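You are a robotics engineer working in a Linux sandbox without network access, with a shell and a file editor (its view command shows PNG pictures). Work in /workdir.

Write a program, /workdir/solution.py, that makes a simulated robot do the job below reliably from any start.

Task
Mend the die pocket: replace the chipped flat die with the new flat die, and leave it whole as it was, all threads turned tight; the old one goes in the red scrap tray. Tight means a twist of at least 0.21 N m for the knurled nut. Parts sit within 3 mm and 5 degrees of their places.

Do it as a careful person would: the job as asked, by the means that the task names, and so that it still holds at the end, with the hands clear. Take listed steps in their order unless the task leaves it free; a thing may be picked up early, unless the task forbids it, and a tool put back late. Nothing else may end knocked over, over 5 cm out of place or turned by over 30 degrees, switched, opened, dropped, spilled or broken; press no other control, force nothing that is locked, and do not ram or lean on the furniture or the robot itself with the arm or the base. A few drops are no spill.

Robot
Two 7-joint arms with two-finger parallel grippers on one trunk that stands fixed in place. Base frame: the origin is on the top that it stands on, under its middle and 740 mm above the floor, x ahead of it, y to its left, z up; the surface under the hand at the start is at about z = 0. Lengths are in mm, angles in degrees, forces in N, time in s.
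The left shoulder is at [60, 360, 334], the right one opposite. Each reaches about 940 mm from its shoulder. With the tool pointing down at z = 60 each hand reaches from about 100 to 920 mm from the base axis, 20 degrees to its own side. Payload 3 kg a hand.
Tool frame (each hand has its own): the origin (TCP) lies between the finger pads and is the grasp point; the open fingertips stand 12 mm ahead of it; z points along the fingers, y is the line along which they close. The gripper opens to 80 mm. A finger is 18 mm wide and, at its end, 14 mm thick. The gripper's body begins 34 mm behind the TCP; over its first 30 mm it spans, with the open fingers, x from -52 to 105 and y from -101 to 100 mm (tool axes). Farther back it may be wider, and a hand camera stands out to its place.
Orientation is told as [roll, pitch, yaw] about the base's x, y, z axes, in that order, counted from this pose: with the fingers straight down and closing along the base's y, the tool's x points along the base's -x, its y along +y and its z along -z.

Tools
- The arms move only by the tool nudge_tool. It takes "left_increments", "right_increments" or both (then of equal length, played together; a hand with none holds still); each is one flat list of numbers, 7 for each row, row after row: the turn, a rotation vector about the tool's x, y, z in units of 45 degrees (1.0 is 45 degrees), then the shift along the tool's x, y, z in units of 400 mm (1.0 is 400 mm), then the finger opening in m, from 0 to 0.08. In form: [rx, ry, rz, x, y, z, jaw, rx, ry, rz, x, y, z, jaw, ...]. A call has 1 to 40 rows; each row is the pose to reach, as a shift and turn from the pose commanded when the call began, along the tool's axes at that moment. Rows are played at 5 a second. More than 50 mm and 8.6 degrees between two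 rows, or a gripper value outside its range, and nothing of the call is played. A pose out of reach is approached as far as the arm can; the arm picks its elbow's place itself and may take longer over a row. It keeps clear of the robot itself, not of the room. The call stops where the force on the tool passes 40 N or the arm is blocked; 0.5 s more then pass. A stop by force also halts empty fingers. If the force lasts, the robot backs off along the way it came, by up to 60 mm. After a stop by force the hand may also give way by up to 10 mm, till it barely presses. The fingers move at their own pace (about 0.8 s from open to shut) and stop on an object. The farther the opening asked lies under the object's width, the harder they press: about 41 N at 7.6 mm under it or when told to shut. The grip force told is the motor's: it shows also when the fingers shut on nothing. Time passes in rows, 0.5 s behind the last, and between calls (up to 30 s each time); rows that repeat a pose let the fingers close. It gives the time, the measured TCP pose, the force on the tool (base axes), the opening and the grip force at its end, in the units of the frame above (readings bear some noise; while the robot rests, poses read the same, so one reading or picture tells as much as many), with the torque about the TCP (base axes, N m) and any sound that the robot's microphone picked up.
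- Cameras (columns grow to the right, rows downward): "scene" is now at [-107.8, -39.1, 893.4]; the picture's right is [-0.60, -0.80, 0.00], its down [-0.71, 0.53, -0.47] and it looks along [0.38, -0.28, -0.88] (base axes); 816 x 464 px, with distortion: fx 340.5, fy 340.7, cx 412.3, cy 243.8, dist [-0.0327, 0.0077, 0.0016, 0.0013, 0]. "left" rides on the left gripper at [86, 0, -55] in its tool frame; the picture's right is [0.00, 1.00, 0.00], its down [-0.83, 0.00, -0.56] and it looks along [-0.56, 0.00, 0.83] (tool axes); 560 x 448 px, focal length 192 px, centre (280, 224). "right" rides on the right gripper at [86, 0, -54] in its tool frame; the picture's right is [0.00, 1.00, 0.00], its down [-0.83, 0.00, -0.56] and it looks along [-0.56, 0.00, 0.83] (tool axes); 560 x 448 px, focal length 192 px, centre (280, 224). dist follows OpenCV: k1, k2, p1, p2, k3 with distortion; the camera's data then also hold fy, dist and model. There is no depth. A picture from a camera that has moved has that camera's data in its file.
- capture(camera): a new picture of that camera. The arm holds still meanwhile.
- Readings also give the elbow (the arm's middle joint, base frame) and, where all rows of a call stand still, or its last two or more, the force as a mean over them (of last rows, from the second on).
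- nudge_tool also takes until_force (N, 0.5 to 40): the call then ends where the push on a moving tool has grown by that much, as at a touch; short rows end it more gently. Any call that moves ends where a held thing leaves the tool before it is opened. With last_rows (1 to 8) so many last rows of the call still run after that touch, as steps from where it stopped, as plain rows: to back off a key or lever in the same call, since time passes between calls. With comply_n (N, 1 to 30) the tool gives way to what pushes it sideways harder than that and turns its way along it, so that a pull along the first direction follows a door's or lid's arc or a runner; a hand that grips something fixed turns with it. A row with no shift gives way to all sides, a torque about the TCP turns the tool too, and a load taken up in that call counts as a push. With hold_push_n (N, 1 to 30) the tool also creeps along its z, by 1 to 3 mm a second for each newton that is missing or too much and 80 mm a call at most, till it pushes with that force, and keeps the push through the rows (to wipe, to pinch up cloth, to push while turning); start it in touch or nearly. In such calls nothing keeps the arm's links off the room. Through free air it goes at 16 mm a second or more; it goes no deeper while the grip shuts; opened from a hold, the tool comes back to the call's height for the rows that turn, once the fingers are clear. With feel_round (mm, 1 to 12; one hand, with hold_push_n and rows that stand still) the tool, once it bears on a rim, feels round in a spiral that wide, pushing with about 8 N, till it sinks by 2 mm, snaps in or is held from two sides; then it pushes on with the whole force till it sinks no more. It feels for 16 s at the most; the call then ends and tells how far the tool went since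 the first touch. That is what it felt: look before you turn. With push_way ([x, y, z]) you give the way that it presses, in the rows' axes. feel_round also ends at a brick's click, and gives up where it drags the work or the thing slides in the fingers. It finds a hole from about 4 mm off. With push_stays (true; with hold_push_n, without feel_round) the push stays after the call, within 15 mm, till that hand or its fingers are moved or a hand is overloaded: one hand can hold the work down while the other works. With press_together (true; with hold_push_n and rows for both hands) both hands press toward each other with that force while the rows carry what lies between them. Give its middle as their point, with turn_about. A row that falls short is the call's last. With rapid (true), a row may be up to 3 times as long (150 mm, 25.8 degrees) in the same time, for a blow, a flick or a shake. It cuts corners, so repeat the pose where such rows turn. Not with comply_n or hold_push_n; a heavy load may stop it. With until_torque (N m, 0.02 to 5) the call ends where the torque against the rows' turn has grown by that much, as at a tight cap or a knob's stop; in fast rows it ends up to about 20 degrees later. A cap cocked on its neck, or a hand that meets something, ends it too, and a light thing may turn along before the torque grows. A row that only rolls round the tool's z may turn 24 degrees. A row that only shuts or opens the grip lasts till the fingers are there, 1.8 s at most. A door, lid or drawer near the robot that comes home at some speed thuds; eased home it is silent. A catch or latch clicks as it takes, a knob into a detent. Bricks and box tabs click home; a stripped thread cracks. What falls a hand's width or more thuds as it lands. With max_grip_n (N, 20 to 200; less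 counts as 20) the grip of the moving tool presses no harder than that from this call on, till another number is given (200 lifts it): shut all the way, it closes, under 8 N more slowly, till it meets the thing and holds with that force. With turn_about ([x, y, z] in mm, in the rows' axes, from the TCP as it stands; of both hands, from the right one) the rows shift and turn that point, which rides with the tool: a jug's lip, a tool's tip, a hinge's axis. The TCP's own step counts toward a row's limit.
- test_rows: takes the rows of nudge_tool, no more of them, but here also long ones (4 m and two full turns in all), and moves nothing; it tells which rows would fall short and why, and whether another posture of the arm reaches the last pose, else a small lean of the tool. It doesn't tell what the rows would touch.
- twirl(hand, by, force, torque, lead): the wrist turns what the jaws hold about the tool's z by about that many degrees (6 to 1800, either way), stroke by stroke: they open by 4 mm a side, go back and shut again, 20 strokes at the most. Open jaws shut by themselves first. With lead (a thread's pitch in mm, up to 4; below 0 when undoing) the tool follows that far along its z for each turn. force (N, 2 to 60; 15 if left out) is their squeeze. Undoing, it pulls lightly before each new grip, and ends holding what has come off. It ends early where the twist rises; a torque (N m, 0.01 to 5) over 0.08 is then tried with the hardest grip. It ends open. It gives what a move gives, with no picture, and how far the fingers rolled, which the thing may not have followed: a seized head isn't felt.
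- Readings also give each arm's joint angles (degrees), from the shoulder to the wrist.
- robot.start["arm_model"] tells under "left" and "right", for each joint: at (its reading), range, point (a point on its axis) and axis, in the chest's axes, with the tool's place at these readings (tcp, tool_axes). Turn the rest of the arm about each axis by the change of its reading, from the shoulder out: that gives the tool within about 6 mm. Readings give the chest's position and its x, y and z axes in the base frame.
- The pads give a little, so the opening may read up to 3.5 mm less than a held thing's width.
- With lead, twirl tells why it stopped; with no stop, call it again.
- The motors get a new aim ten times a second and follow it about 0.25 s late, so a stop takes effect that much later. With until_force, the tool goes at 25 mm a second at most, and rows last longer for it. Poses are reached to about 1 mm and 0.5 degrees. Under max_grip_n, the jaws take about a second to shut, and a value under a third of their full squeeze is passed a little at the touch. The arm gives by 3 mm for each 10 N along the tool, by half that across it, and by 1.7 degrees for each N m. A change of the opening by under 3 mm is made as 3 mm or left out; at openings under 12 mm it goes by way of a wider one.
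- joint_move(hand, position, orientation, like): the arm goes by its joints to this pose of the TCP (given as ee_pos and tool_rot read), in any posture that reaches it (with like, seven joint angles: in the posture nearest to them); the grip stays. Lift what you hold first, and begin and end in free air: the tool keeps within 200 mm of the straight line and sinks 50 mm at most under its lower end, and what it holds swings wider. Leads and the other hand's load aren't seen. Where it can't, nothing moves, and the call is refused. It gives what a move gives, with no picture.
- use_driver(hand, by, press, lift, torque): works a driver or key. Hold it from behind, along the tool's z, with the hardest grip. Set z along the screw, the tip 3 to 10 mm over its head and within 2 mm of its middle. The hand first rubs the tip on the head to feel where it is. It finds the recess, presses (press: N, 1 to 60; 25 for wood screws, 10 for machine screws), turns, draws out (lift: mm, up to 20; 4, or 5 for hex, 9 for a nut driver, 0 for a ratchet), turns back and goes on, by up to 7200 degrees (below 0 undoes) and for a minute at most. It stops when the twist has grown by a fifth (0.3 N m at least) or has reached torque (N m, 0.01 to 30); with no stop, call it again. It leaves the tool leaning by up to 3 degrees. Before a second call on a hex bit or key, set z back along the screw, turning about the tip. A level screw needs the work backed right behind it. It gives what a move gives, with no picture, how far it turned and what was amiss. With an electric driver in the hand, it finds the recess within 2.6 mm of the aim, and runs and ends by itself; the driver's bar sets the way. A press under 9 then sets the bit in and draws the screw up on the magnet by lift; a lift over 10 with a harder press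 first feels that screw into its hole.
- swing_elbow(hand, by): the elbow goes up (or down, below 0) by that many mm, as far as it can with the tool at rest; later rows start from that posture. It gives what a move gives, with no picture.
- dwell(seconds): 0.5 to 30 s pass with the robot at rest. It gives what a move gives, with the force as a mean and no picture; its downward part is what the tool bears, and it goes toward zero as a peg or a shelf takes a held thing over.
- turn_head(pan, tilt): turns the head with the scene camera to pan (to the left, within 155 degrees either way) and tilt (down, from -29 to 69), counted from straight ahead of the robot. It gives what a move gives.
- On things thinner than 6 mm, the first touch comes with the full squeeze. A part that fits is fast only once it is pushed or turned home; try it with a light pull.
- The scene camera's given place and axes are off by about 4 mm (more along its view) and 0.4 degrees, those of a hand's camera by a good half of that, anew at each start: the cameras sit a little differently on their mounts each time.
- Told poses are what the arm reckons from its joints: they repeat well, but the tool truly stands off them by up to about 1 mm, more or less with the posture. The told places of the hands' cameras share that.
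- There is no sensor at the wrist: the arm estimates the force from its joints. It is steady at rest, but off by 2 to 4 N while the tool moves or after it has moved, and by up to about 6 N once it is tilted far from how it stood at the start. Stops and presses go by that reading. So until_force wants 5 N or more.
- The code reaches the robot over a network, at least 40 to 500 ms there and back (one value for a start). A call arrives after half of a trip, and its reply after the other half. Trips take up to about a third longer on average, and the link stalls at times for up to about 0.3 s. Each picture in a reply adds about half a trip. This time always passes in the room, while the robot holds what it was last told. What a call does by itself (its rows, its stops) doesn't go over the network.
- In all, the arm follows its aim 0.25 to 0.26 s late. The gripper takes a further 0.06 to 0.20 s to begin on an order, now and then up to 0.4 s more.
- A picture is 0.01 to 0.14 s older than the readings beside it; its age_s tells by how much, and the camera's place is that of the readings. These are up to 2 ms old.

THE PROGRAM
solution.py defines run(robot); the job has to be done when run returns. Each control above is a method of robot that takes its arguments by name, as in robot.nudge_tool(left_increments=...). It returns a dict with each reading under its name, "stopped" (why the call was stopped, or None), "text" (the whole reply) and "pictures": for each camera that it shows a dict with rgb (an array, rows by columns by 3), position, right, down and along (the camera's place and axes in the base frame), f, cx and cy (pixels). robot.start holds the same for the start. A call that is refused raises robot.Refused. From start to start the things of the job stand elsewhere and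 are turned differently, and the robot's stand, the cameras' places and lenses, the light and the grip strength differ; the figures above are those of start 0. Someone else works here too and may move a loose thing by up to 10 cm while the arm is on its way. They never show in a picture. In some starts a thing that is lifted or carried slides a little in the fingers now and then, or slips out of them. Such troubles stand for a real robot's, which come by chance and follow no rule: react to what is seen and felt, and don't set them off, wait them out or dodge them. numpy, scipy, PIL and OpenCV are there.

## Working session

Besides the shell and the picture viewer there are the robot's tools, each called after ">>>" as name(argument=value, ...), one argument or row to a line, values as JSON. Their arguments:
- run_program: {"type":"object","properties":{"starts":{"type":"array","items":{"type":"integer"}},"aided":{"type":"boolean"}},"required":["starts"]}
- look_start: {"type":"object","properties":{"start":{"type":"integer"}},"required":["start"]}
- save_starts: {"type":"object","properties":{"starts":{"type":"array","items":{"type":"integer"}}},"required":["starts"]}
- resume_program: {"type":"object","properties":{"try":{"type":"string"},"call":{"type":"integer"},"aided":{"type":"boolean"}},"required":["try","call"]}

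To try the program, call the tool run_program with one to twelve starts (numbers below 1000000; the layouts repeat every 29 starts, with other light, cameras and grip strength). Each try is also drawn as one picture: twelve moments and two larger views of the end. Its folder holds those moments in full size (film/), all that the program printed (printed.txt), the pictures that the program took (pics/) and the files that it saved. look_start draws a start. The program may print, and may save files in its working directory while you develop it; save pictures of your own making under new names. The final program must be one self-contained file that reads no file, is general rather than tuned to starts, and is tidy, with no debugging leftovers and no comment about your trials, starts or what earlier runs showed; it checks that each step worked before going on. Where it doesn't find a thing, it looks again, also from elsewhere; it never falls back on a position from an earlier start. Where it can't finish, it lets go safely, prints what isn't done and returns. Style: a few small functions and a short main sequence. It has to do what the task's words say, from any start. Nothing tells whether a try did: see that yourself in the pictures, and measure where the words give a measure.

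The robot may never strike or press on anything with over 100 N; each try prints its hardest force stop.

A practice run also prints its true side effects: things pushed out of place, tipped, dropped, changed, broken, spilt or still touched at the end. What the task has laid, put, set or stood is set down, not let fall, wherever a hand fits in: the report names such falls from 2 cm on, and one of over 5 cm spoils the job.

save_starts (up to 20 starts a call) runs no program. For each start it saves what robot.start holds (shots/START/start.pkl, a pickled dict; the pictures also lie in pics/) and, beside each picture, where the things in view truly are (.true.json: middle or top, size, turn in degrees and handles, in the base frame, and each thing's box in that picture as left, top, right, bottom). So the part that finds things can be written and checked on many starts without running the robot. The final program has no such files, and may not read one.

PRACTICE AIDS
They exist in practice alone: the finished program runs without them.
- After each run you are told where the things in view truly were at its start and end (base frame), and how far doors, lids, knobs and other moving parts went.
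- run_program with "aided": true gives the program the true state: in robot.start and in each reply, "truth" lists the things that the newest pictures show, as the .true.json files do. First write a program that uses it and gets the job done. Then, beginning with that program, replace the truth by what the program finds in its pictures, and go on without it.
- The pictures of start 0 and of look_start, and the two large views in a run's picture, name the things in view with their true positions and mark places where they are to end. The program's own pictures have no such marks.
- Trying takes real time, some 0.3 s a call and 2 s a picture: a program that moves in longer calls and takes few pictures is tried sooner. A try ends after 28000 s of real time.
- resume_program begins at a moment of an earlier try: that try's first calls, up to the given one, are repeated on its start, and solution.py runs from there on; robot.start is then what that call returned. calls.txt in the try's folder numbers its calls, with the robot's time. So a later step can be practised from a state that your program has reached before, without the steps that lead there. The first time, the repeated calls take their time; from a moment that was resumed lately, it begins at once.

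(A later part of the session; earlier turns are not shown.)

View /workdir/runs/066_start7048/film.png

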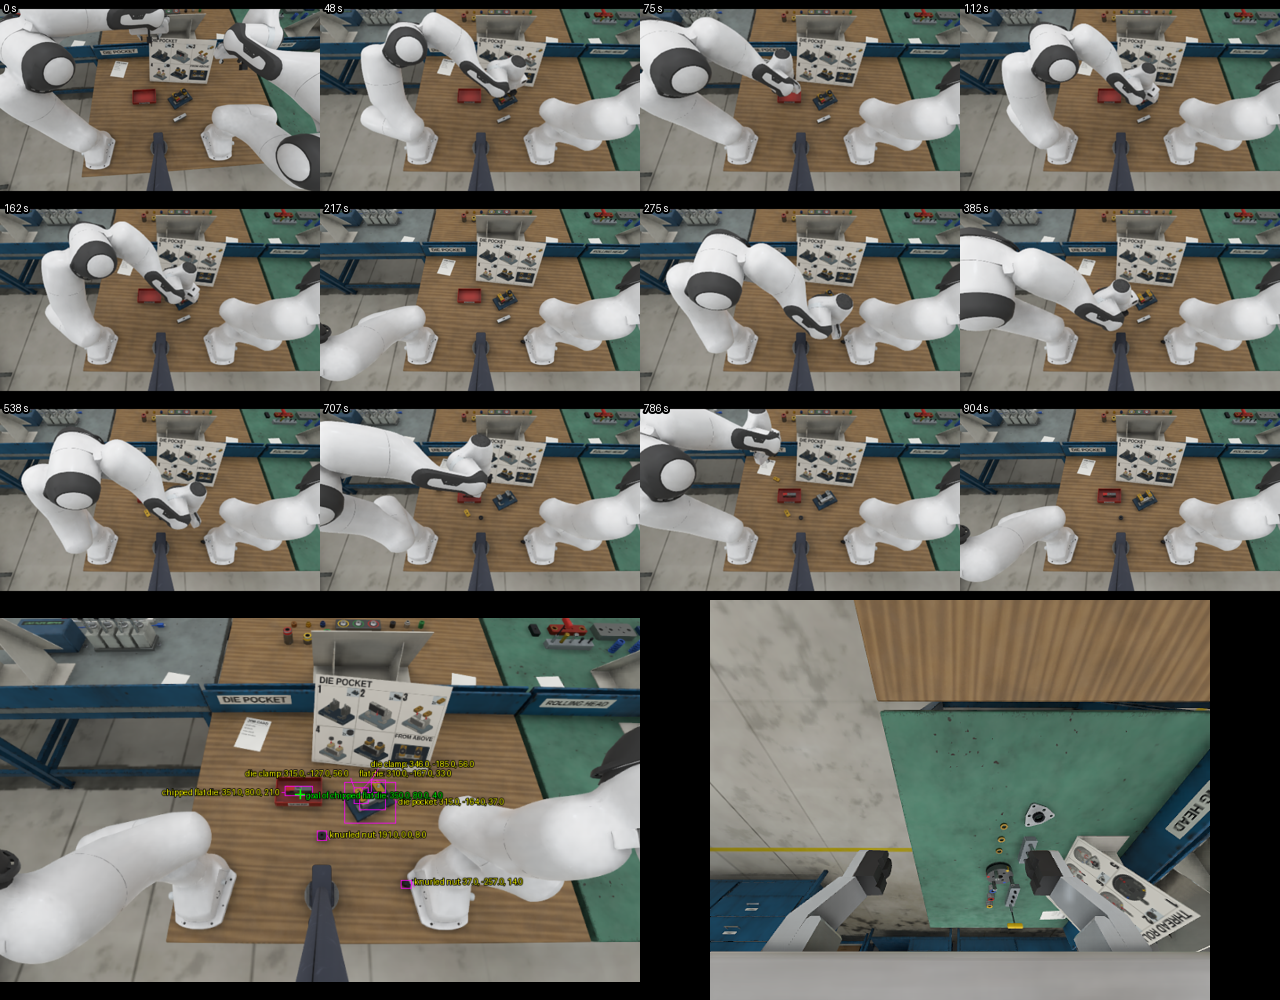

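```bash
cd /workdir && cat src/4*.py
```

```text
# ---------------------------------------------------------------- moving

TOOL = np.array((-1, 1, -1))        # turns a vector of a hand's frame into its tool frame
HUB = np.array((290, 0))            # open air that both hands reach at any turn of the wrist
CAMERA = frame(-85.7, 0, 54.8, 90, 0, 145.8)    # on the hand, give or take its mount
HOVER = 42                          # height from which a part is approached


class Arm:
    """One arm with its gripper and its camera."""

    def __init__(self, robot, side, bench):
        self.robot, self.side, self.bench, self.sign = robot, side, bench, 1 if side == 'left' else -1
        self.base = np.array(robot.start['arm_model'][side]['point'][0][:2])
        self.camera, self.mount_give = CAMERA, (2, 2, 4, .3, .3, .3)
        self.load, self.load_gap = None, 0
        self.due = None             # where the load is first looked for if it slips out
        self.balked = False         # whether the load would not go into its place as it is held
        self.snags = []             # poses at which the hand was held up
        self.note(robot.start)
        self.jaw = min(self.gap, 80)

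    def note(self, reply):
        self.pose = frame(*reply[self.side + '_ee_pos'], *reply[self.side + '_tool_rot'][::-1])
        self.gap, self.joints = reply[self.side + '_finger_gap'], reply[self.side + '_joint angles']

    def look(self):
        picture = self.robot.capture(camera=self.side)['pictures'][self.side]
        return View(picture, self.pose @ self.camera, self.pose, self.gap)

    def polar(self, poses):
        """Reach and bearing from the arm's base, height, the wrist's turn from mid-range, pitch and roll."""
        x, y = (poses[..., :2, 3] - self.base).T
        bearing, yaw, pitch, roll = np.degrees([
            np.arctan2(y, x), np.arctan2(poses[..., 1, 0], poses[..., 0, 0]),
            -np.arcsin(poses[..., 2, 0].clip(-1, 1)), np.arctan2(poses[..., 2, 1], poses[..., 2, 2])])
        wrist = wrap(yaw - bearing + 45 * self.sign)
        return np.array([np.hypot(x, y), bearing, poses[..., 2, 3], wrist, pitch, roll]).T

    def pose_at(self, reach, bearing, z, wrist, pitch=0, roll=0):
        place = self.base + reach * np.array([np.cos(np.radians(bearing)), np.sin(np.radians(bearing))])
        return frame(*place, z, wrist + bearing - 45 * self.sign, pitch, roll)

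    def upright(self, place, z, wrist):
        return self.pose_at(*self.polar(frame(*place, z))[:3], wrist)

    def between(self, start, end, shift=40, turn=7):
        """Steps from one pose to another that swing about the base and never wind the wrist past its stop."""
        start, end = self.polar(start), self.polar(end)
        change = end - start
        length = np.linalg.norm([change[0], np.radians(change[1]) * max(start[0], end[0]), change[2]])
        angle = abs(change[1] + change[3]) + np.hypot(*change[4:])
        count = int(max(length / shift, angle / turn)) + 1
        return [self.pose_at(*(start + change * (k + 1) / count)) for k in range(count)]

    def along(self, route, shift, turn):
        return [pose for start, end in zip(route, route[1:]) for pose in self.between(start, end, shift, turn)]

    def lifted(self, pose, level, share=0):
        """The pose at this level at least, and that share of the way to the hub."""
        place, hub = self.polar(pose), self.polar(frame(*HUB))
        return self.pose_at(*(place + share * (hub - place))[:2], max(level, place[2] - 1), *place[3:])

    def pole_gap(self, poses, place):
        """How far the gripper's body, a bar crossed by the camera's bracket, is from an upright pole."""
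        pole = np.c_[np.tile(place, (len(poses), 1)), poses[:, 2, 3] + 60]
        x, y, _ = placed(np.linalg.inv(poses), pole[:, None])[:, 0].T
        return np.min([np.hypot((abs(x - middle) - a).clip(0), (abs(y) - b).clip(0))
                       for middle, a, b in ((0, 28, 100), (-26, 78, 28))], axis=0)

    def strain(self, poses):
        """How awkward each pose is: near, far, twisted, behind the mast, by the robot or low. 100 is hopeless."""
        poses = np.reshape(poses, (-1, 4, 4))
        reach, bearing, height, wrist, _, _ = self.polar(poses @ frame(z=170)).T
        ahead = self.polar(poses)[:, 0] - reach
        room = np.minimum(self.pole_gap(poses, self.base * (1, -1)) - 93, self.pole_gap(poses, (0, 0)) - 30)
        excess = np.array([(340 - reach) / 75, (reach + (ahead - 50).clip(0) - 700) / 100, (abs(wrist) - 110) / 52,
                           (-self.sign * bearing - 82) / 13, (60 - room) / 65, (145 + ahead / 2 - height) / 50])
        snags = sum(abs(relative(snag, poses) - np.eye(4))[:, :3].dot((60, 60, 60, 1)).max(1) < 40
                    for snag in self.snags)
        return 100 * (excess.clip(0) ** 2).max(0) + 35 * snags

    def room(self, poses, jaw, *left_out):
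        """For each pose, how far the hand stays from the table and the things on it."""
        return clearance(poses, hand_boxes(jaw), self.bench.obstacles(self.load, *left_out))

    def rows(self, poses):
        steps = relative(self.pose, np.array(poses))
        turns = Rotation.from_matrix(steps[:, :3, :3]).as_rotvec(degrees=True)
        for before, turn in zip(turns, turns[1:]):      # keep counting past half a turn
            axis = turn / (np.linalg.norm(turn) + 1e-9)
            turn += 360 * axis * np.round((before - turn) @ axis / 360)
        rows = np.c_[turns * TOOL / 45, steps[:, :3, 3] * TOOL / 400, np.full(len(poses), self.jaw / 1000)]
        return {self.side + '_increments': rows.ravel().tolist()}

    def is_clear(self, *route):
        carried = hand_boxes(self.jaw) + (boxes(self.load.offset, self.load.solids[:1]) if self.load else [])
        return clearance(self.along(route, 20, 15), carried, self.bench.obstacles(self.load)).min() > 8

    def gate(self, pose, level, via_hub):
        """Where the way from a pose reaches the level: straight above it, or slanting away if the robot is close."""
        straight, slanted = self.lifted(pose, level), self.lifted(pose, level, .2)
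        return slanted if (via_hub or self.strain(straight) > 50) and self.is_clear(pose, slanted) else straight

    def route(self, goal, *further):
        """Poses that lead up, over everything and down to the goal, or None if the arm cannot follow them."""
        for level, via_hub in product((125, 180, 240), (False, True)):
            level = level if via_hub else max(level, goal[2, 3], self.pose[2, 3] - 1)
            route = [self.gate(pose, level, via_hub) for pose in (self.pose, goal)]
            route[1:1] = [self.upright(HUB, gate[2, 3], self.polar(gate)[3]) for gate in route if via_hub]
            if self.is_clear(*route):
                if self.follows(self.along([self.pose, *route, goal, *further], 250, 60)):
                    return [*route, goal]
                if via_hub:
                    break
        return None

    def follows(self, poses):
        try:
            return 'every row is in reach' in self.robot.test_rows(**self.rows(poses))['text']
        except self.robot.Refused:
            return False

    def play(self, poses, **options):
        """Run through the poses. Tells whether a touch that the options ask for ended the run."""
        reply = self.robot.nudge_tool(**self.rows(poses), **options)
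        self.note(reply)
        stop = reply['stopped'] or ''
        if self.load and (self.gap < self.load_gap - 5 or 'left the tool' in stop):
            part, self.load = self.load, None
            part.place(self.due)
            part.fell, part.falls = True, part.falls + 1
            raise Mishap(f'the {part.name} slipped out of the fingers')
        if 'asked' in stop or 'feel_round' in options:
            return True
        if stop or self.miss(poses[-1]) > 7:
            if "robot's body" in reply['text']:     # give the forearm more room round the mast
                self.note(self.robot.swing_elbow(hand=self.side, by=-50))
            raise self.snag(stop or 'the hand does not get there')
        return False

    def miss(self, pose):
        """How far the hand is from the pose, in mm or half degrees."""
        miss = relative(pose, self.pose)
        return max(*abs(miss[:3, 3]), 2 * np.degrees(Rotation.from_matrix(miss[:3, :3]).magnitude()))

    def snag(self, reason):
        self.snags.append(self.pose)
        return Mishap(reason)

    def move(self, goal, slack=0, **options):
        if self.miss(goal) < slack:
            return False
        while len(poses := self.between(self.pose, goal)) > 30:
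            self.play(poses[:25])
        return self.play(poses, **options)

    def descend(self, goal):
        if self.move(goal, 2, until_force=10):
            raise self.snag('the hand met something on its way down')

    def rise(self):
        """Go up out of the work: straight, or slanting toward the hub where the robot itself is in the way."""
        ways = [self.lifted(self.pose, min(self.pose[2, 3] + HOVER, 125), share) for share in (0, .1, .2, .4)]
        self.move(next((way for way in ways if self.follows(self.between(self.pose, way))), ways[0]), 2)

    def lower(self, goal):
        """Go down, slowly at the end, until the load bears or is just past the goal. The fingers spare the table."""
        past = np.clip(clearance(goal, hand_boxes(self.gap), self.bench.fixtures[:1])[0] - 1, 0, 3)
        creep = [raised(goal, z) for z in np.linspace(3, -past, 7)]
        self.play(self.between(self.pose, raised(goal, 4)) + creep, until_force=6)

    def roll(self, jaw, angle):
        """Set the jaws, then turn the hand anticlockwise about its own axis."""
        self.jaw, turns = jaw, np.linspace(0, angle, int(abs(angle) / 23) + 2)
        self.play([self.pose @ frame(yaw=turn) for turn in turns])

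    def twist(self, angle, torque):
        """Turn what is between the jaws clockwise by the angle at most. Tells whether the twist rose to the torque."""
        reply = self.robot.twirl(hand=self.side, by=angle, force=40, torque=torque, lead=PITCH)
        self.note(reply)
        return 'rose to the torque' in (reply['stopped'] or '')

    def press(self, poses, force, **options):
        """Run through the poses while pressing straight down."""
        self.play(poses, hold_push_n=force, push_way=(-self.pose[2, :3] * TOOL).tolist(), **options)

    def travel(self, goal):
        route = self.route(goal)
        if route is None:
            raise Mishap('the hand finds no way there')
        for pose in route[:-1]:
            self.move(pose, 3)
        self.descend(goal)

    def unwind(self):
        """Over many moves the joints may wind up against each other; set them straight in open air."""
        if abs(self.joints[2]) > 60 or abs(self.joints[4]) > 130 or self.joints[5] < 0:
            home = self.upright(HUB, 260, 0)
            if self.route(home):
                self.travel(home)
            straight = [-self.sign * self.polar(home)[1], 0, 0, 140, 0, 50, -45]
            with suppress(self.robot.Refused):
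                self.note(self.robot.joint_move(hand=self.side, position=home[:3, 3].tolist(),
                                                orientation=[0, 0, float(yaw_of(home))], like=straight))

    def set_jaw(self, jaw):
        self.jaw = min(jaw, 80)
        self.play([self.pose] * 2)

    def park(self):
        """Swing out to the side, clear of the table and of the other arm."""
        self.travel(self.pose_at(480, 90 * self.sign, 400, 45 * self.sign))
```

```bash
cd /workdir && sed -n 1,330p src/5*.py
```

```text
# ---------------------------------------------------------------- the job

SURE, GOOD, FAIR = .68, .55, .42                        # qualities of a fit; a fair one does for what was expected
FLAT, FREE = (4, 4, 0, 0, 0, 4), (4, 4, 4, 5, 5, 5)     # how a thing may differ from a guess
HELD = (1.5, .3, 2, .3, 3, .3)                          # and how it may shift between the fingers
LOOKOUTS = [(330, -300), (120, -200), (330, 0), (330, 300), (420, -480), (120, 200)]
PITCHES = (0, 10, -10, 20, -20, 35, -35, 45, -45, 55)       # how the hand may lean on a part
ALONGS = np.array((0, 4, -4, 8, -8, 15, -15, 25, -25, 36, -36))     # and how far from its middle it may take it

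Grip = namedtuple('Grip', 'cost awkward arm pose width opening')
Stage = namedtuple('Stage', 'poses strain')             # what gives its hand poses, and how awkward they may be
Goal = namedtuple('Goal', 'host seats')                 # poses on a thing, any of which will do
TABLE = Goal(None, [])


class Job:
    def __init__(self, robot):
        self.robot, self.bench, self.random = robot, Bench(), np.random.default_rng(0)
        self.arms = [Arm(robot, side, self.bench) for side in ('left', 'right')]
        self.arm, self.tray_home = self.arms[0], None

    # ------------------------------------------------------------ looking

    def overview(self):
        """The table from above, with the arms out of the way."""
        for arm in self.arms:
            arm.park()
        self.robot.turn_head(pan=0, tilt=66)
        picture = self.robot.capture(camera='scene')['pictures']['scene']
        return View(picture, told_pose(picture))

    def survey(self):
        """Find the things from above, choose the arm for the pocket, and take a close look with its camera."""
        bench, overview = self.bench, self.overview()
        bench.measure(overview)
        for thing in (bench.pocket, bench.tray, bench.new_die):
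            thing.place(next(bench.guesses(thing, [overview], True)))
        work = [bench.pocket.pose @ frame(x, 0, 60, yaw) for x in (-35, 35) for yaw in range(0, 360, 20)]
        self.arms.sort(key=lambda arm: arm.strain(work).clip(0, 100).sum())
        views = self.find(bench.pocket, bench.pocket.pose)
        self.calibrate(views)
        self.read_label(views)
        for thing in (bench.new_die, bench.tray):
            self.find(thing, thing.pose)
        self.tray_home = bench.tray.pose
        return True

    def calibrate(self, views):
        """Work out from pictures of the whole pocket how the camera sits on the hand."""
        arm, pocket = self.arm, self.bench.pocket
        fit = refine(Thing('', WHOLE), views, [], pocket.pose, FLAT, mount_give=arm.mount_give)
        pocket.place(fit.pose)
        arm.camera, arm.mount_give = arm.camera @ fit.mount, (0,) * 6
        for view in views:
            view.pose = view.pose @ fit.mount

    def read_label(self, views):
        """The new die goes in the way round that the old one's label shows."""
        die = self.bench.old_die
        faces = [face for view in views if (face := view.face(die.pose, die, (26, 44))) is not None]
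        self.bench.new_die.mark = Mark(np.median(faces, axis=0), 3, .5)

    def look_round(self, place):
        """Pictures of a place from four sides, or from as near to it as the hand gets."""
        arm, views = self.arm, []
        inward = (HUB - place) / max(np.linalg.norm(HUB - place), 1)
        for wrist in np.array((-135, -45, 45, 135)) * (1 if arm.polar(arm.pose)[3] < 0 else -1):
            for shift, z in product((0, 40, 80, 130, 200), (125, 180)):
                pose = arm.upright(place + shift * inward, z, wrist)
                if arm.strain(pose) < 70 and arm.room(pose, arm.jaw) > 10 and arm.route(pose):
                    arm.travel(pose)
                    views.append(arm.look())
                    break
        return views

    def spot(self, thing, views, hunch):
        """The best fit of a thing that may be anywhere in these pictures, but is likeliest to be near this pose."""
        best = Fit(0, np.eye(4), np.eye(4))
        for lying in (True, False)[:1 + thing.loose] if views else ():
            for guess in chain([thing.pose, hunch], self.bench.guesses(thing, views, lying)):
                flips = [thing.rested(pose) if lying else pose for pose in guess @ FLIPS[:4 if thing.loose else 2]]
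                for give in np.outer((1, 2), FLAT if lying else FREE):
                    fit = self.bench.fit(thing, views, flips, give, mount_give=self.arm.mount_give)
                    doubt = (.08 * (not lying) + .15 * self.bench.floats(thing, fit.pose)
                             + np.clip(apart(fit.pose, hunch) - 100, 0, 300) / 1200
                             - .1 * (shows_mark(thing, views, fit.pose) > 0))
                    if fit.quality - doubt > best.quality:
                        best = fit._replace(quality=fit.quality - doubt)
                    if best.quality > SURE:
                        return best
        return best

    def hunches(self, thing, first):
        """Where to look for a thing: at this pose, where it seems to be from above, and all over the table."""
        yield first
        if not self.arm.load:
            yield from self.bench.guesses(thing, [self.overview()], True)
        yield from (frame(*place) for place in LOOKOUTS)

    def find(self, thing, first):
        """Look round until the thing is seen from close by, or else settle for the best sighting."""
        hunches, seen, sightings = self.hunches(thing, first), [], []
        while (hunch := next(hunches, None)) is not None:
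            if any(apart(hunch, other) < 60 for other in seen):
                continue
            seen.append(hunch)
            views = self.look_round(hunch[:2, 3])
            for host in (self.bench.pocket, self.bench.tray) if thing.fell else ():     # it may have knocked them aside
                if apart(host.pose, hunch) < 170 and (fit := self.spot(host, views, host.pose)).quality > SURE:
                    host.place(fit.pose)
            fit = self.spot(thing, views, hunch)
            if fit.quality > FAIR and apart(fit.pose, hunch) < 120:
                sightings.append((fit, views))
                if thing.is_at(fit.pose, 8, 10) or fit.quality > (GOOD if apart(fit.pose, hunch) < 60 else SURE):
                    break
            if fit.quality > .3:
                hunches = chain([fit.pose], hunches)
        if not sightings:
            raise GiveUp(f'the {thing.name} is nowhere to be seen')
        fit, views = max(sightings, key=lambda sighting: sighting[0].quality)
        self.bench.settle(thing, fit.pose)
        return views

    def confirm(self, thing, views, least=FAIR):
        """Whether the pictures show the thing about where it is thought to be. If so, its pose is put right."""
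        before, flips = thing.pose, FLIPS[:1 if thing.mark is None else 4 if thing.falls else 2]
        fit = self.bench.fit(thing, views, before @ flips, FLAT if thing.tip(before) < 2 else FREE, .1,
                             mount_give=self.arm.mount_give)
        if fit.quality < least or np.linalg.norm(fit.pose[:3, 3] - before[:3, 3]) > 6:
            return False
        self.bench.settle(thing, fit.pose)
        return True

    def track(self, thing, view=None, least=FAIR):
        """Make sure of a thing and of what it rests on. False if the hand had to go and look for one of them."""
        view = view or self.arm.look()
        for each in filter(None, (thing.host, thing)):
            if not self.confirm(each, [view], least if each.loose else GOOD):
                self.find(each, self.arm.pose)
                return False
        return True

    def check_hold(self, view):
        """See how the part sits in the fingers; it may have slid down."""
        arm, part = self.arm, self.arm.load
        guesses = [raised(part.pose, -slide) for slide in (0, 3, 6)]
        fit = self.bench.fit(part, [view], guesses, HELD, axes=arm.pose[:3, :3])
        if fit.quality > FAIR:
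            part.place(fit.pose, arm)

    # ------------------------------------------------------------ planning

    def pinches(self, part):
        """Hand poses from above that have the part between the fingers, each with its width there and a cost."""
        up, depth, options = part.pose[2, :3], part.depth(part.pose), []
        spins = np.degrees(np.arctan2(up[1], up[0])) + np.arange(0, 90, 15) if part.round else [0]
        for spin, quarter in product(spins, QUARTERS):
            upright = part.pose @ frame(yaw=spin) @ quarter
            length, width, height = part.half @ abs(quarter[:3, :3])
            if upright[2, 2] > .5 and abs(upright[2, 1]) < .75 and 10 * part.round < width < 30:
                deep, shallow = (4, 9) if part.round else (np.clip(height - 4, 4, 21), height + 5.5)
                for along, pitch, lift in product(ALONGS[abs(ALONGS) <= max(length - 7, 4)], PITCHES, (deep, shallow)):
                    pose = upright @ frame(along, 0, max(lift, 13.7 + abs(pitch) / 13 - depth), pitch=pitch)
                    if tilt(pose) < 58 and (lift == deep or abs(along) < 20):
                        lean = 1.5 * tilt(pose) + 100 * abs(pose[2, 1])
                        options.append((pose, 2 * width, abs(along) + 2 * width + lean + 60 * (lift > deep)))
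        return map(np.array, zip(*options))

    def grips(self, arm, part):
        """The ways to take the part that touch nothing else."""
        poses, widths, costs = self.pinches(part)
        strains, helper = arm.strain(poses), arm is not self.arms[0]
        costs += strains / 2 + 1000 * helper
        costs += self.random.uniform(0, 40 * max(len(part.trail) - 2, 0), len(costs))      # to get out of a rut
        awkward = (strains > 75) | (abs(poses[:, 2, 1]) > .5) | (helper and part.host is self.bench.pocket)
        for k in np.flatnonzero(strains < 100):
            for opening in widths[k] + (16, 7):
                if arm.room(poses[k], opening, part if part.round else None) > .6:
                    yield Grip(costs[k], awkward[k], arm, poses[k], widths[k], opening)
                    break

    def onto_seats(self, goal, arm, part, hold):
        """Hand poses, with their costs, that bring the part, held like this, to the goal."""
        if arm.load and arm.balked or goal.host is self.bench.pocket and arm is not self.arms[0]:
            return [], []
        poses = (goal.host.pose @ np.array(goal.seats)[:, None] @ part.twins).reshape(-1, 4, 4) @ np.linalg.inv(hold)
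        return poses, np.repeat(np.arange(len(goal.seats)), len(part.twins))

    def onto_table(self, spots, turns, tip, arm, part, hold):
        """The same for the table, with at most so many turns left and so far to tip."""
        poses, costs = [], []
        for pitch in PITCHES:
            lying = frame(pitch=pitch) @ hold
            if part.turns_left(lying) <= turns and part.tip(lying) < tip:
                poses += list(spots[arm][0] @ frame(*((0, 0, part.depth(lying)) - lying[:3, 3]), pitch=pitch))
                costs += list(spots[arm][1] + abs(pitch) + 3 * part.tip(lying))
        return np.array(poses), np.array(costs)

    def spots(self, arm, part, goal):
        """Free places on the table, each at all turns, with costs. They suit this arm and the one that goes on."""
        bench, taker = self.bench, self.arms[0]
        if goal.host is bench.tray:
            taker = min(self.arms, key=lambda arm: max(arm.strain(bench.tray.pose @ FLIPS[:2]).min(), 60))
        poses = np.array([frame(*spot) for spot in bench.spots])[:, None] @ SPINS[::2]
        own, later = (each.strain(poses).clip(0, 200).reshape(-1, 4, 3) for each in (arm, taker))
        room = np.min([clearance(poses[:, 0], [Box(frame(), np.zeros(3))], obstacles) - margin for obstacles, margin
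                       in ((bench.around(part), part.half[0]), (bench.fixtures[1:], 60))], axis=0)
        distance = np.linalg.norm(bench.spots - bench.pocket.pose[:3, 3], axis=1)
        costs = 2 * (60 - room).clip(0) + (200 - distance).clip(0) + distance / 4 + 1000 * (room < 30)
        costs += 2 * later.mean((1, 2)) + own.min((1, 2)) + (180 - room).clip(0) * (part.turns_left(part.pose) > 0)
        costs += (abs(bench.spots[:, 1]) - 300).clip(0) / 2         # well away from the table's edges
        costs += sum(40 * (np.linalg.norm(bench.spots - used, axis=1) < 70) for used in part.trail)
        best = []
        for k in np.argsort(costs):
            if len(best) < 7 and (np.linalg.norm(bench.spots[best] - bench.spots[k], axis=1) > 70).all():
                best.append(k)
        return poses[best].reshape(-1, 4, 4), (costs[best, None] + np.tile(later[best].max(1), 4) / 2).ravel()

    def stages(self, part, goal):
        """Where to take a part, by preference: to the goal, or to the table, as near the right way up as can be."""
        spots = {arm: self.spots(arm, part, goal) for arm in self.arms}
        return ([Stage(partial(self.onto_seats, goal), strain) for strain in (50, 88) if goal.host] +
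                [Stage(partial(self.onto_table, spots, *limits), 70) for limits in ((0, 8), (0, 28), (1, 8), (2, 8))])

    def releases(self, stage, arm, part, grip, leeway=0):
        """The best hand poses at which the part, taken with the hand at grip, can be let go at this stage."""
        hold = relative(grip, part.pose)
        poses, costs = stage.poses(arm, part, hold)
        if not len(poses):
            return []
        strains, width = arm.strain(poses), 2 * (part.half[0] if part.round else part.half @ abs(hold[1, :3]))
        costs = costs + strains + abs(arm.polar(poses)[:, 3] - arm.polar(grip)[3]) / 20
        fine = (strains < stage.strain + leeway) & (tilt(poses) < 58 + leeway / 4)
        for obstacles in (self.bench.fixtures[:1], self.bench.obstacles(part)):     # the table alone is quick to test
            if fine.any():
                fine[fine] = clearance(poses[fine], hand_boxes(width + 8), obstacles) > .5 - leeway / 30
        return list(poses[fine][costs[fine].argsort()[:12]])

    def can_reach(self, pose):
        return self.arm.route(raised(pose, HOVER), pose) is not None

    def choose_grip(self, part, goal):
        """A grip from which the part can be taken on, if there is one. The other arm helps if need be."""
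        grips = sorted((grip for arm in self.arms for grip in self.grips(arm, part)), key=lambda grip: grip.cost)
        refused = set()
        for awkward, stage, (k, grip) in product((False, True), self.stages(part, goal), enumerate(grips)):
            if grip.awkward != awkward or k in refused:
                continue
            if releases := self.releases(stage, grip.arm, part, grip.pose):
                self.use(grip.arm)
                if not self.can_reach(grip.pose):
                    refused.add(k)
                elif any(map(self.can_reach, releases)):
                    return grip
        return None

    def slides(self, arm, part):
        """Shifts, the best first, by which the part can slide to where it is easier to take; lengthwise is safest."""
        poses, widths, costs = self.pinches(part)
        options = []
        for way, length in product(range(0, 360, 15), (30, 60, 100, 150)):
            shifts = np.array([frame(*step * frame(yaw=way)[:3, 0]) for step in range(0, length + 1, 10)])
            gaps = self.bench.gaps(part, shifts @ part.pose)
            if gaps.min() > min(gaps[0] - 1, 5):
                hands, end = shifts[-1] @ poses, (shifts[-1] @ part.pose)[:3, 3]
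                cramps = arm.strain(hands) + (costs - costs.min()) / 2
                best = cramps.argsort()[:24]
                room = clearance(hands[best], hand_boxes(widths.min() + 16), self.bench.obstacles(part)[1:])
                cramp = (cramps[best] + 4 * (15 - room).clip(0)).min() + max(120 - end[0], 0)     # not toward the robot
                sideways = abs(np.sin(np.radians(way - yaw_of(part.pose)))) * (part.half[0] - part.half[1])
                rut = sum(np.linalg.norm(end - used) < 40 for used in part.trail)
                options.append((cramp + 3 * sideways + 40 * rut + length / 5, shifts[-1]))
        return [shift for cost, shift in sorted(options, key=lambda option: option[0]) if cost < 280]

    def choose_drag(self, arm, part):
        """A path on which the shut fingers, pressing on the part's top, can slide it, best ending upright."""
        top = part.pose[2, 3] + part.depth(frame(roll=180) @ part.pose) + 12
        alongs = (0,) if part.round else (0, .95, -.95)
        places = [part.pose @ frame(along * (part.half[0] - part.half[1])) for along in alongs]
        touches = np.array([frame(*place[:2, 3], top, *angles) for place, *angles
                            in product(places, range(0, 360, 15), (0, 15, 30, -15, -30), (0, 20, -20))])
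        snagged, arm.snags = arm.snags, []      # in a corner, no touch can be spared
        costs = arm.strain(touches) + tilt(touches) + 1000 * (arm.room(touches, 0, part) < 2)
        touches = list(filter(self.can_reach, touches[np.argsort(costs)[:min(np.sum(costs < 160), 40)]]))
        if snagged:
            self.random.shuffle(touches)
        for shift, touch in product(self.slides(arm, part) if touches else (), touches):
            for end in (shift @ frame(*touch[:3, 3], yaw_of(touch)), shift @ touch):
                if arm.room(end, 0, part) > 2:
                    drag = [touch, *arm.between(touch, end, 5, 4)]
                    if arm.room(drag, 0, part).min() > 2 and arm.route(raised(touch, HOVER), *drag[::4], end):
                        return drag
        return None

    def choose_release(self, part, goal):
        for stage in self.stages(part, goal):
            for release in self.releases(stage, self.arm, part, self.arm.pose, leeway=20):
                if self.can_reach(release):
                    return release
        raise Mishap(f'there is no place to put the {part.name}')

    # ------------------------------------------------------------ handling

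    def use(self, arm):
        if arm is not self.arm:
            self.arm.park()
            self.arm = arm

    def drag(self, part):
        """Slide a part that no hand can take out of its corner."""
        for arm in self.arms:
            self.use(arm)
            if drag := self.choose_drag(arm, part):
                break
        else:
            raise GiveUp(f'the {part.name} lies where no hand can take it')
        arm.jaw = 0
        arm.travel(raised(drag[0], HOVER))
        arm.lower(drag[0])
        arm.press(drag[:1] * 4 + drag, 6)
        part.trail.append(part.pose[:3, 3])
        part.place(frame(*(drag[-1] - drag[0])[:3, 3]) @ part.pose)
        self.back_off(part)

    def approach(self, part, pose, opening):
        """Bring the open fingers round the part, following it if it is a little off. False if it has been moved."""
        arm, before = self.arm, part.pose
        arm.jaw = opening
```

```bash
cd /workdir && sed -n 330,600p src/5*.py
```

```text
        arm.jaw = opening
        arm.travel(raised(pose, HOVER))
        if not self.track(part) or not part.is_at(before, 6, 6):
            arm.snags.append(pose)
            return False
        hold = relative(pose, before)
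        if part.round:
            pose = frame(*(part.pose - before)[:3, 3]) @ pose
        else:
            pose = min(part.pose @ part.twins @ np.linalg.inv(hold), key=arm.miss)
        arm.move(raised(pose, HOVER))
        arm.descend(pose)
        if not self.confirm(part, [arm.look()]) or np.linalg.norm((relative(arm.pose, part.pose) - hold)[:3, 3]) > 4:
            raise arm.snag(f'the {part.name} is not between the fingers')
        return True

    def lift(self, part, width):
        """Shut the fingers on the part and raise it. False if it is fast."""
        arm, start, hold = self.arm, self.arm.pose, relative(self.arm.pose, part.pose)
        arm.set_jaw(0)
        if not width - 4.5 < arm.gap < width + 2:
            raise arm.snag(f'the fingers did not close on the {part.name}')
        hold[1, 3] = 0
        arm.load, arm.load_gap, arm.due, arm.balked = part, arm.gap, part.pose, False
        part.place(arm.pose @ hold, arm)
        if arm.move(raised(arm.pose, HOVER), until_force=13 if part.round else 22):
            arm.move(start, 3)
            self.let_go(arm.due)
            return False
        self.check_hold(arm.look())
        return True

    def let_go(self, pose):
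        part, self.arm.load = self.arm.load, None
        self.bench.settle(part, pose)
        part.fell = False
        self.arm.set_jaw(self.arm.gap + 10)

    def put(self, part, goal):
        """Set the part down at the goal, or on the table if it has to be taken anew, and see where it rests."""
        arm = self.arm
        release = self.choose_release(part, goal)
        target = release @ part.offset
        host = self.bench.host_at(target)
        seat = relative(host.pose, target) if host else None
        arm.travel(raised(release, HOVER))
        view = arm.look()
        self.check_hold(view)
        if host and not self.track(host, view):
            return
        arm.due = target = host.pose @ seat if host else target
        release = target @ np.linalg.inv(part.offset)
        arm.move(raised(release, HOVER))
        arm.lower(release)
        self.press_home(part, target)
        self.let_go(target)
        part.trail.append(target[:3, 3])
        arm.move(raised(arm.pose, HOVER))
        if self.track(part) and host is self.bench.pocket and not part.is_at(target, 2, 4):
            self.find(part, target)     # one picture alone may mislead

    def press_home(self, part, target):
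        """If the part bears too high up, it has slid in the fingers or it rests on a rim and has to be felt in."""
        for attempt in range(3):
            if part.pose[2, 3] > target[2, 3] + 1.5:
                self.check_hold(self.arm.look())
            if part.pose[2, 3] < target[2, 3] + 3.5:
                return
            if attempt < 2:
                self.arm.press([self.arm.pose] * 3, 8, feel_round=3)
        self.arm.balked = True
        raise Mishap(f'the {part.name} does not go down into its place')

    def has_arrived(self, part, goal):
        if part.host is not goal.host or goal.host and part.fell:
            return False
        if goal.host is self.bench.pocket:
            return part.is_at(goal.host.pose @ goal.seats[0], 2.5, 4.5)
        return part.pose[2, 3] - part.depth(part.pose) < 7

    def carry(self, part, goal):
        """Take the part one stage nearer to the goal. True once it is there."""
        if not self.arm.load:
            if self.has_arrived(part, goal):
                part.trail.clear()
                return True
            grip = self.choose_grip(part, goal)
            if grip is None and part.fell and part.host is goal.host is self.bench.tray:
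                part.fell = False       # no hand fits in to set it down anew
            elif grip is None:
                self.drag(part)
            if grip is None or not self.approach(part, grip.pose, grip.opening):
                return False
            if not self.lift(part, grip.width):
                raise Mishap(f'the {part.name} does not come free')
        self.put(part, goal)
        return False

    def persist(self, step, *arguments):
        """Repeat a step until it has worked; after a mishap, back off and look for the step's part again first."""
        shaken = False
        for _ in range(30):
            try:
                if shaken:
                    self.back_off(*arguments[:1])
                if shaken or not self.arm.load:
                    self.arm.unwind()
                shaken = False
                if step(*arguments):
                    for arm in self.arms:
                        arm.snags.clear()
                    return
            except (Mishap, self.robot.Refused) as mishap:
                print(f'Trying again: {mishap}.')
                shaken = True
        raise GiveUp('it failed again and again')

    def back_off(self, part=None):
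        arm = self.arm
        if not arm.load and arm.gap > 1.5:
            arm.set_jaw(max(arm.jaw, arm.gap + 8))
        with suppress(Mishap):
            arm.rise()
        if part and not arm.load:
            arm.set_jaw(max(arm.jaw, 28))
            self.track(part, least=SURE)

    # ------------------------------------------------------------ threads

    def around(self, nut, yaw):
        return frame(*nut.pose[:2, 3], nut.pose[2, 3] + 4, yaw)

    def choose_stroke(self, nut):
        """The hand's yaw round the nut and the widest anticlockwise swing that it can make from there."""
        arm = self.arm
        for span in (160, 115, 69, 46):
            swings = [[self.around(nut, yaw + turn) for turn in np.linspace(0, span, 8)] for yaw in range(0, 360, 12)]
            swings = [swing for swing in swings if arm.strain(swing).max() < 100 and arm.room(swing, 40, nut).min() > .6
                      and arm.polar(swing[0])[3] < arm.polar(swing[-1])[3]]
            for swing in sorted(swings, key=lambda swing: arm.strain(swing).max())[:3]:
                if arm.route(raised(swing[0], HOVER), swing[0], swing[-1]):
                    return yaw_of(swing[0]), span
        raise GiveUp('there is no room to turn the nut')

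    def turn(self, nut, yaw, span, total):
        """Turn the nut anticlockwise by the total angle, in strokes from this yaw that are no wider than the span."""
        arm, count = self.arm, int(np.ceil(abs(total) / span))
        for _ in range(count):
            arm.move(self.around(nut, yaw), 1.8)
            arm.roll(0, total / count)
            if not 24 < arm.gap < 30:
                raise Mishap('the fingers did not close on the nut')
            nut.offset = raised(nut.seat, np.clip(self.height(nut) + total / count / 360 * PITCH, 0, THREAD))
            arm.roll(40, -total / count)

    def height(self, nut):
        return nut.offset[2, 3] - nut.seat[2, 3]

    def on_stud(self, nut):
        return nut.host is self.bench.pocket and nut.is_at(nut.host.pose @ raised(nut.seat, THREAD / 2), THREAD, 8)

    def unscrew(self, nut):
        """Undo the nut until it lifts off its stud."""
        if self.arm.load or not self.on_stud(nut):
            return True
        yaw, span = self.choose_stroke(nut)
        if not self.approach(nut, self.around(nut, yaw), 44):
            return False
        self.turn(nut, yaw, span, 360 * (THREAD - self.height(nut)) / PITCH + 230)
        return self.lift(nut, 28)

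    def screw_on(self, nut):
        """Set the nut on its stud, run it down, and tighten it until the wrist has twice felt ample twist."""
        arm, pocket = self.arms[0], self.bench.pocket
        if self.arm.load or nut.fell or not self.on_stud(nut):
            self.persist(self.carry, nut, Goal(pocket, [raised(nut.seat, THREAD)]))
        yaw, span = self.choose_stroke(nut)
        if not self.approach(nut, self.around(nut, yaw + span), 44):
            return False
        self.turn(nut, yaw + span, span, -360 * self.height(nut) / PITCH)
        checks = []
        while checks[-2:] != [True, True]:
            if len(checks) > 15:
                raise Mishap('the nut does not get tight')
            arm.move(self.around(nut, yaw + span), 1.8)
            checks.append(arm.twist(min(span, 120), 1.4 * TIGHT))
            arm.move(self.around(nut, yaw + span), 1.8)
            self.turn(nut, yaw + span, span, -45)       # on to where the fingers slide on the knurl
        arm.move(raised(arm.pose, HOVER))
        self.track(nut)
        return nut.is_at(pocket.pose @ nut.seat, 2, 4)

    # ------------------------------------------------------------ finishing

    def choose_shove(self, home):
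        """A hold on the tray's wall by which a hand can slide it to this pose."""
        tray, options = self.bench.tray, []
        walls = [frame(yaw=yaw) @ frame(0, reach, 8) for yaw, reach in zip(range(0, 360, 90), (47, 77) * 2)]
        for arm, wall, along, flip in product(self.arms, walls, (0, 20, -20), FLIPS[:2]):
            hold = wall @ frame(along) @ flip
            path = [tray.pose @ hold, *arm.between(tray.pose @ hold, home @ hold)]
            room = min(arm.room(path[0], 22)[0], arm.room(path, 22, tray, self.bench.old_die).min(), 8)
            if room > 2:
                options.append((arm.strain(path).max() - 10 * room, arm, hold, path))
        for _, arm, hold, path in sorted(options, key=lambda option: option[0]):
            self.use(arm)
            if arm.route(raised(path[0], HOVER), *path):
                return hold
        raise GiveUp('no hand can slide the scrap tray back')

    def return_tray(self):
        """Slide the tray back if a part that slipped has knocked it aside."""
        tray = self.bench.tray
        if not any(thing.falls for thing in self.bench.things):
            return True
        self.find(tray, tray.pose)
        if tray.is_at(self.tray_home, 25, 15):
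            return True
        home = max(self.tray_home @ tray.twins, key=lambda pose: relative(pose, tray.pose)[0, 0])
        hold = self.choose_shove(home)
        if self.approach(tray, tray.pose @ hold, 22):
            self.arm.set_jaw(0)
            self.arm.move(home @ hold, until_force=12)
            tray.place(tray.rested(self.arm.pose @ np.linalg.inv(hold)))
            self.back_off()
        return False

    def inspect(self):
        bench = self.bench
        views = self.find(bench.pocket, bench.pocket.pose)
        for part in (bench.new_die, *bench.clamps, *bench.nuts):
            if not (self.confirm(part, views) and part.is_at(bench.pocket.pose @ part.seat, 3, 5)):
                raise GiveUp(f'the {part.name} does not seem to sit in its place')
        return True

    def withdraw(self):
        """Set down what is still in the hand, and take the hand away."""
        arm = self.arm
        if arm.load:
            arm.move(raised(arm.pose, -arm.pose[2, 3]), until_force=6)
            self.let_go(arm.load.pose)
        self.back_off()
        arm.park()
        return True


def run(robot):
    job = Job(robot)
    bench = job.bench
    in_tray = Goal(bench.tray, [frame(x, 0, z, yaw, roll=roll) for (z, roll), yaw, x
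                                in product(((8, 0), (1, 90)), (0, 25, -25), (0, 18, -18))])
    steps = [('find the pocket, the tray and the new die', job.survey)]
    for nut in bench.nuts:
        steps += [('undo a nut', job.unscrew, nut), ('lay a nut aside', job.carry, nut, TABLE)]
    steps += [('lay a clamp aside', job.carry, clamp, TABLE) for clamp in bench.clamps]
    steps += [('put the chipped die in the scrap tray', job.carry, bench.old_die, in_tray)]
    steps += [(f'put the {part.name} in its place', job.carry, part, Goal(bench.pocket, [part.seat]))
              for part in (bench.new_die, *bench.clamps)]
    steps += [('screw a nut on tight', job.screw_on, nut) for nut in bench.nuts]
    steps += [('leave the scrap tray in its place', job.return_tray), ('check the whole pocket', job.inspect)]
    try:
        while steps:
            job.persist(*steps[0][1:])
            steps.pop(0)
        print('The die pocket is mended.')
    except GiveUp as reason:
        print(f'Stopped: {reason}. Not done: {"; ".join(step[0] for step in steps)}.')
    with suppress(GiveUp):
        job.persist(job.withdraw)
```

```bash
cd /workdir && wc -l runs/066_start7048/calls.txt && tail -30 runs/066_start7048/calls.txt | cut -c1-200; cat dev/p_reach.py; cat dev/build.sh; ls dev
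```

```text
612 runs/066_start7048/calls.txt
583 845.7 s capture
584 866.0 s nudge_tool
585 867.7 s nudge_tool
586 868.7 s nudge_tool
587 868.8 s capture
588 869.1 s test_rows
589 869.2 s test_rows
590 870.0 s nudge_tool
591 873.3 s nudge_tool
592 873.4 s capture
593 873.6 s test_rows
594 873.7 s test_rows
595 876.9 s nudge_tool
596 877.0 s capture
597 877.2 s test_rows
598 877.4 s test_rows
599 880.6 s nudge_tool
600 880.7 s capture
601 880.9 s test_rows
602 881.0 s test_rows
603 884.2 s nudge_tool
604 884.3 s capture
605 890.0 s test_rows
606 892.2 s nudge_tool
607 897.8 s nudge_tool
608 901.4 s nudge_tool
609 902.2 s nudge_tool
610 903.4 s nudge_tool
611 903.5 s test_rows
612 903.6 s test_rows
def _run(robot):
    bench = Bench(); bench.things = [bench.pocket, bench.new_die]; arm = Arm(robot, 'left', bench); arm.jaw = 0
    bench.pocket.place(frame(181, -90, 8, -121)); part = bench.new_die; part.place(frame(65, -240, 17, -20))
    arm.travel(arm.upright((200, -170), 125, -45))
    for along in (33, 0, -33):
        p = (part.pose @ frame(along))[:2, 3]
        cand = list(product(range(-180, 180, 15), (0, 15, 30, 45, -15, -30, -45), (0, 20, -20, 35, -35)))
        touches = np.array([frame(*p, 46, *a) for a in cand])
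        costs = arm.strain(touches) + tilt(touches) + 1000 * (arm.room(touches, 0, part) < 2)
        out = []
        for k in np.argsort(costs)[:130]:
            t = touches[k]
            if costs[k] < 900 and arm.follows(arm.along([arm.pose, arm.lifted(t, 125, .2), raised(t, 42), t], 250, 60)):
                out.append('%s:%d' % (cand[k], costs[k]))
        print(along, 'min cost %d' % costs.min(), len(out), ' '.join(out[:30]).replace(', ', ','))
#!/bin/bash
cd /workdir
if [ "$1" = clean ]; then cat src/*.py > solution.py; else cat src/*.py dev/harness.py $1 > solution.py; fi
python -c "import ast;ast.parse(open('/workdir/solution.py').read())" && wc -l solution.py
__pycache__
a.py
b.py
build.sh
cls.py
ed.py
ev.sh
fitgeo.py
fitgeo2.py
harness.py
lg.sh
lib.py
m0.png
m1.png
mount2.npy
o1.txt
ortho.py
p_cal.py
p_data.py
p_drag.py
p_drag2.py
p_drops.py
p_elbow.py
p_hand.py
p_nop.py
p_off.py
p_pitch.py
p_post.py
p_reach.py
p_self.py
p_stuck.py
p_touch.py
p_tq.py
p_tray.py
q.py
sheet.py
short.sh
show.py
sim.py
sim2.py
sim3.py
stats.py
t42.py
t57.py
t57b.py
t_basin.py
t_bonus.py
t_cal.py
t_die.py
t_dim.py
t_drift.py
t_end.py
t_find.py
t_mark.py
t_mark2.py
t_mark3.py
t_mark4.py
t_mark5.py
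t_nook.py
t_scene.py
t_tray.py
tv.py
vis0.py
```

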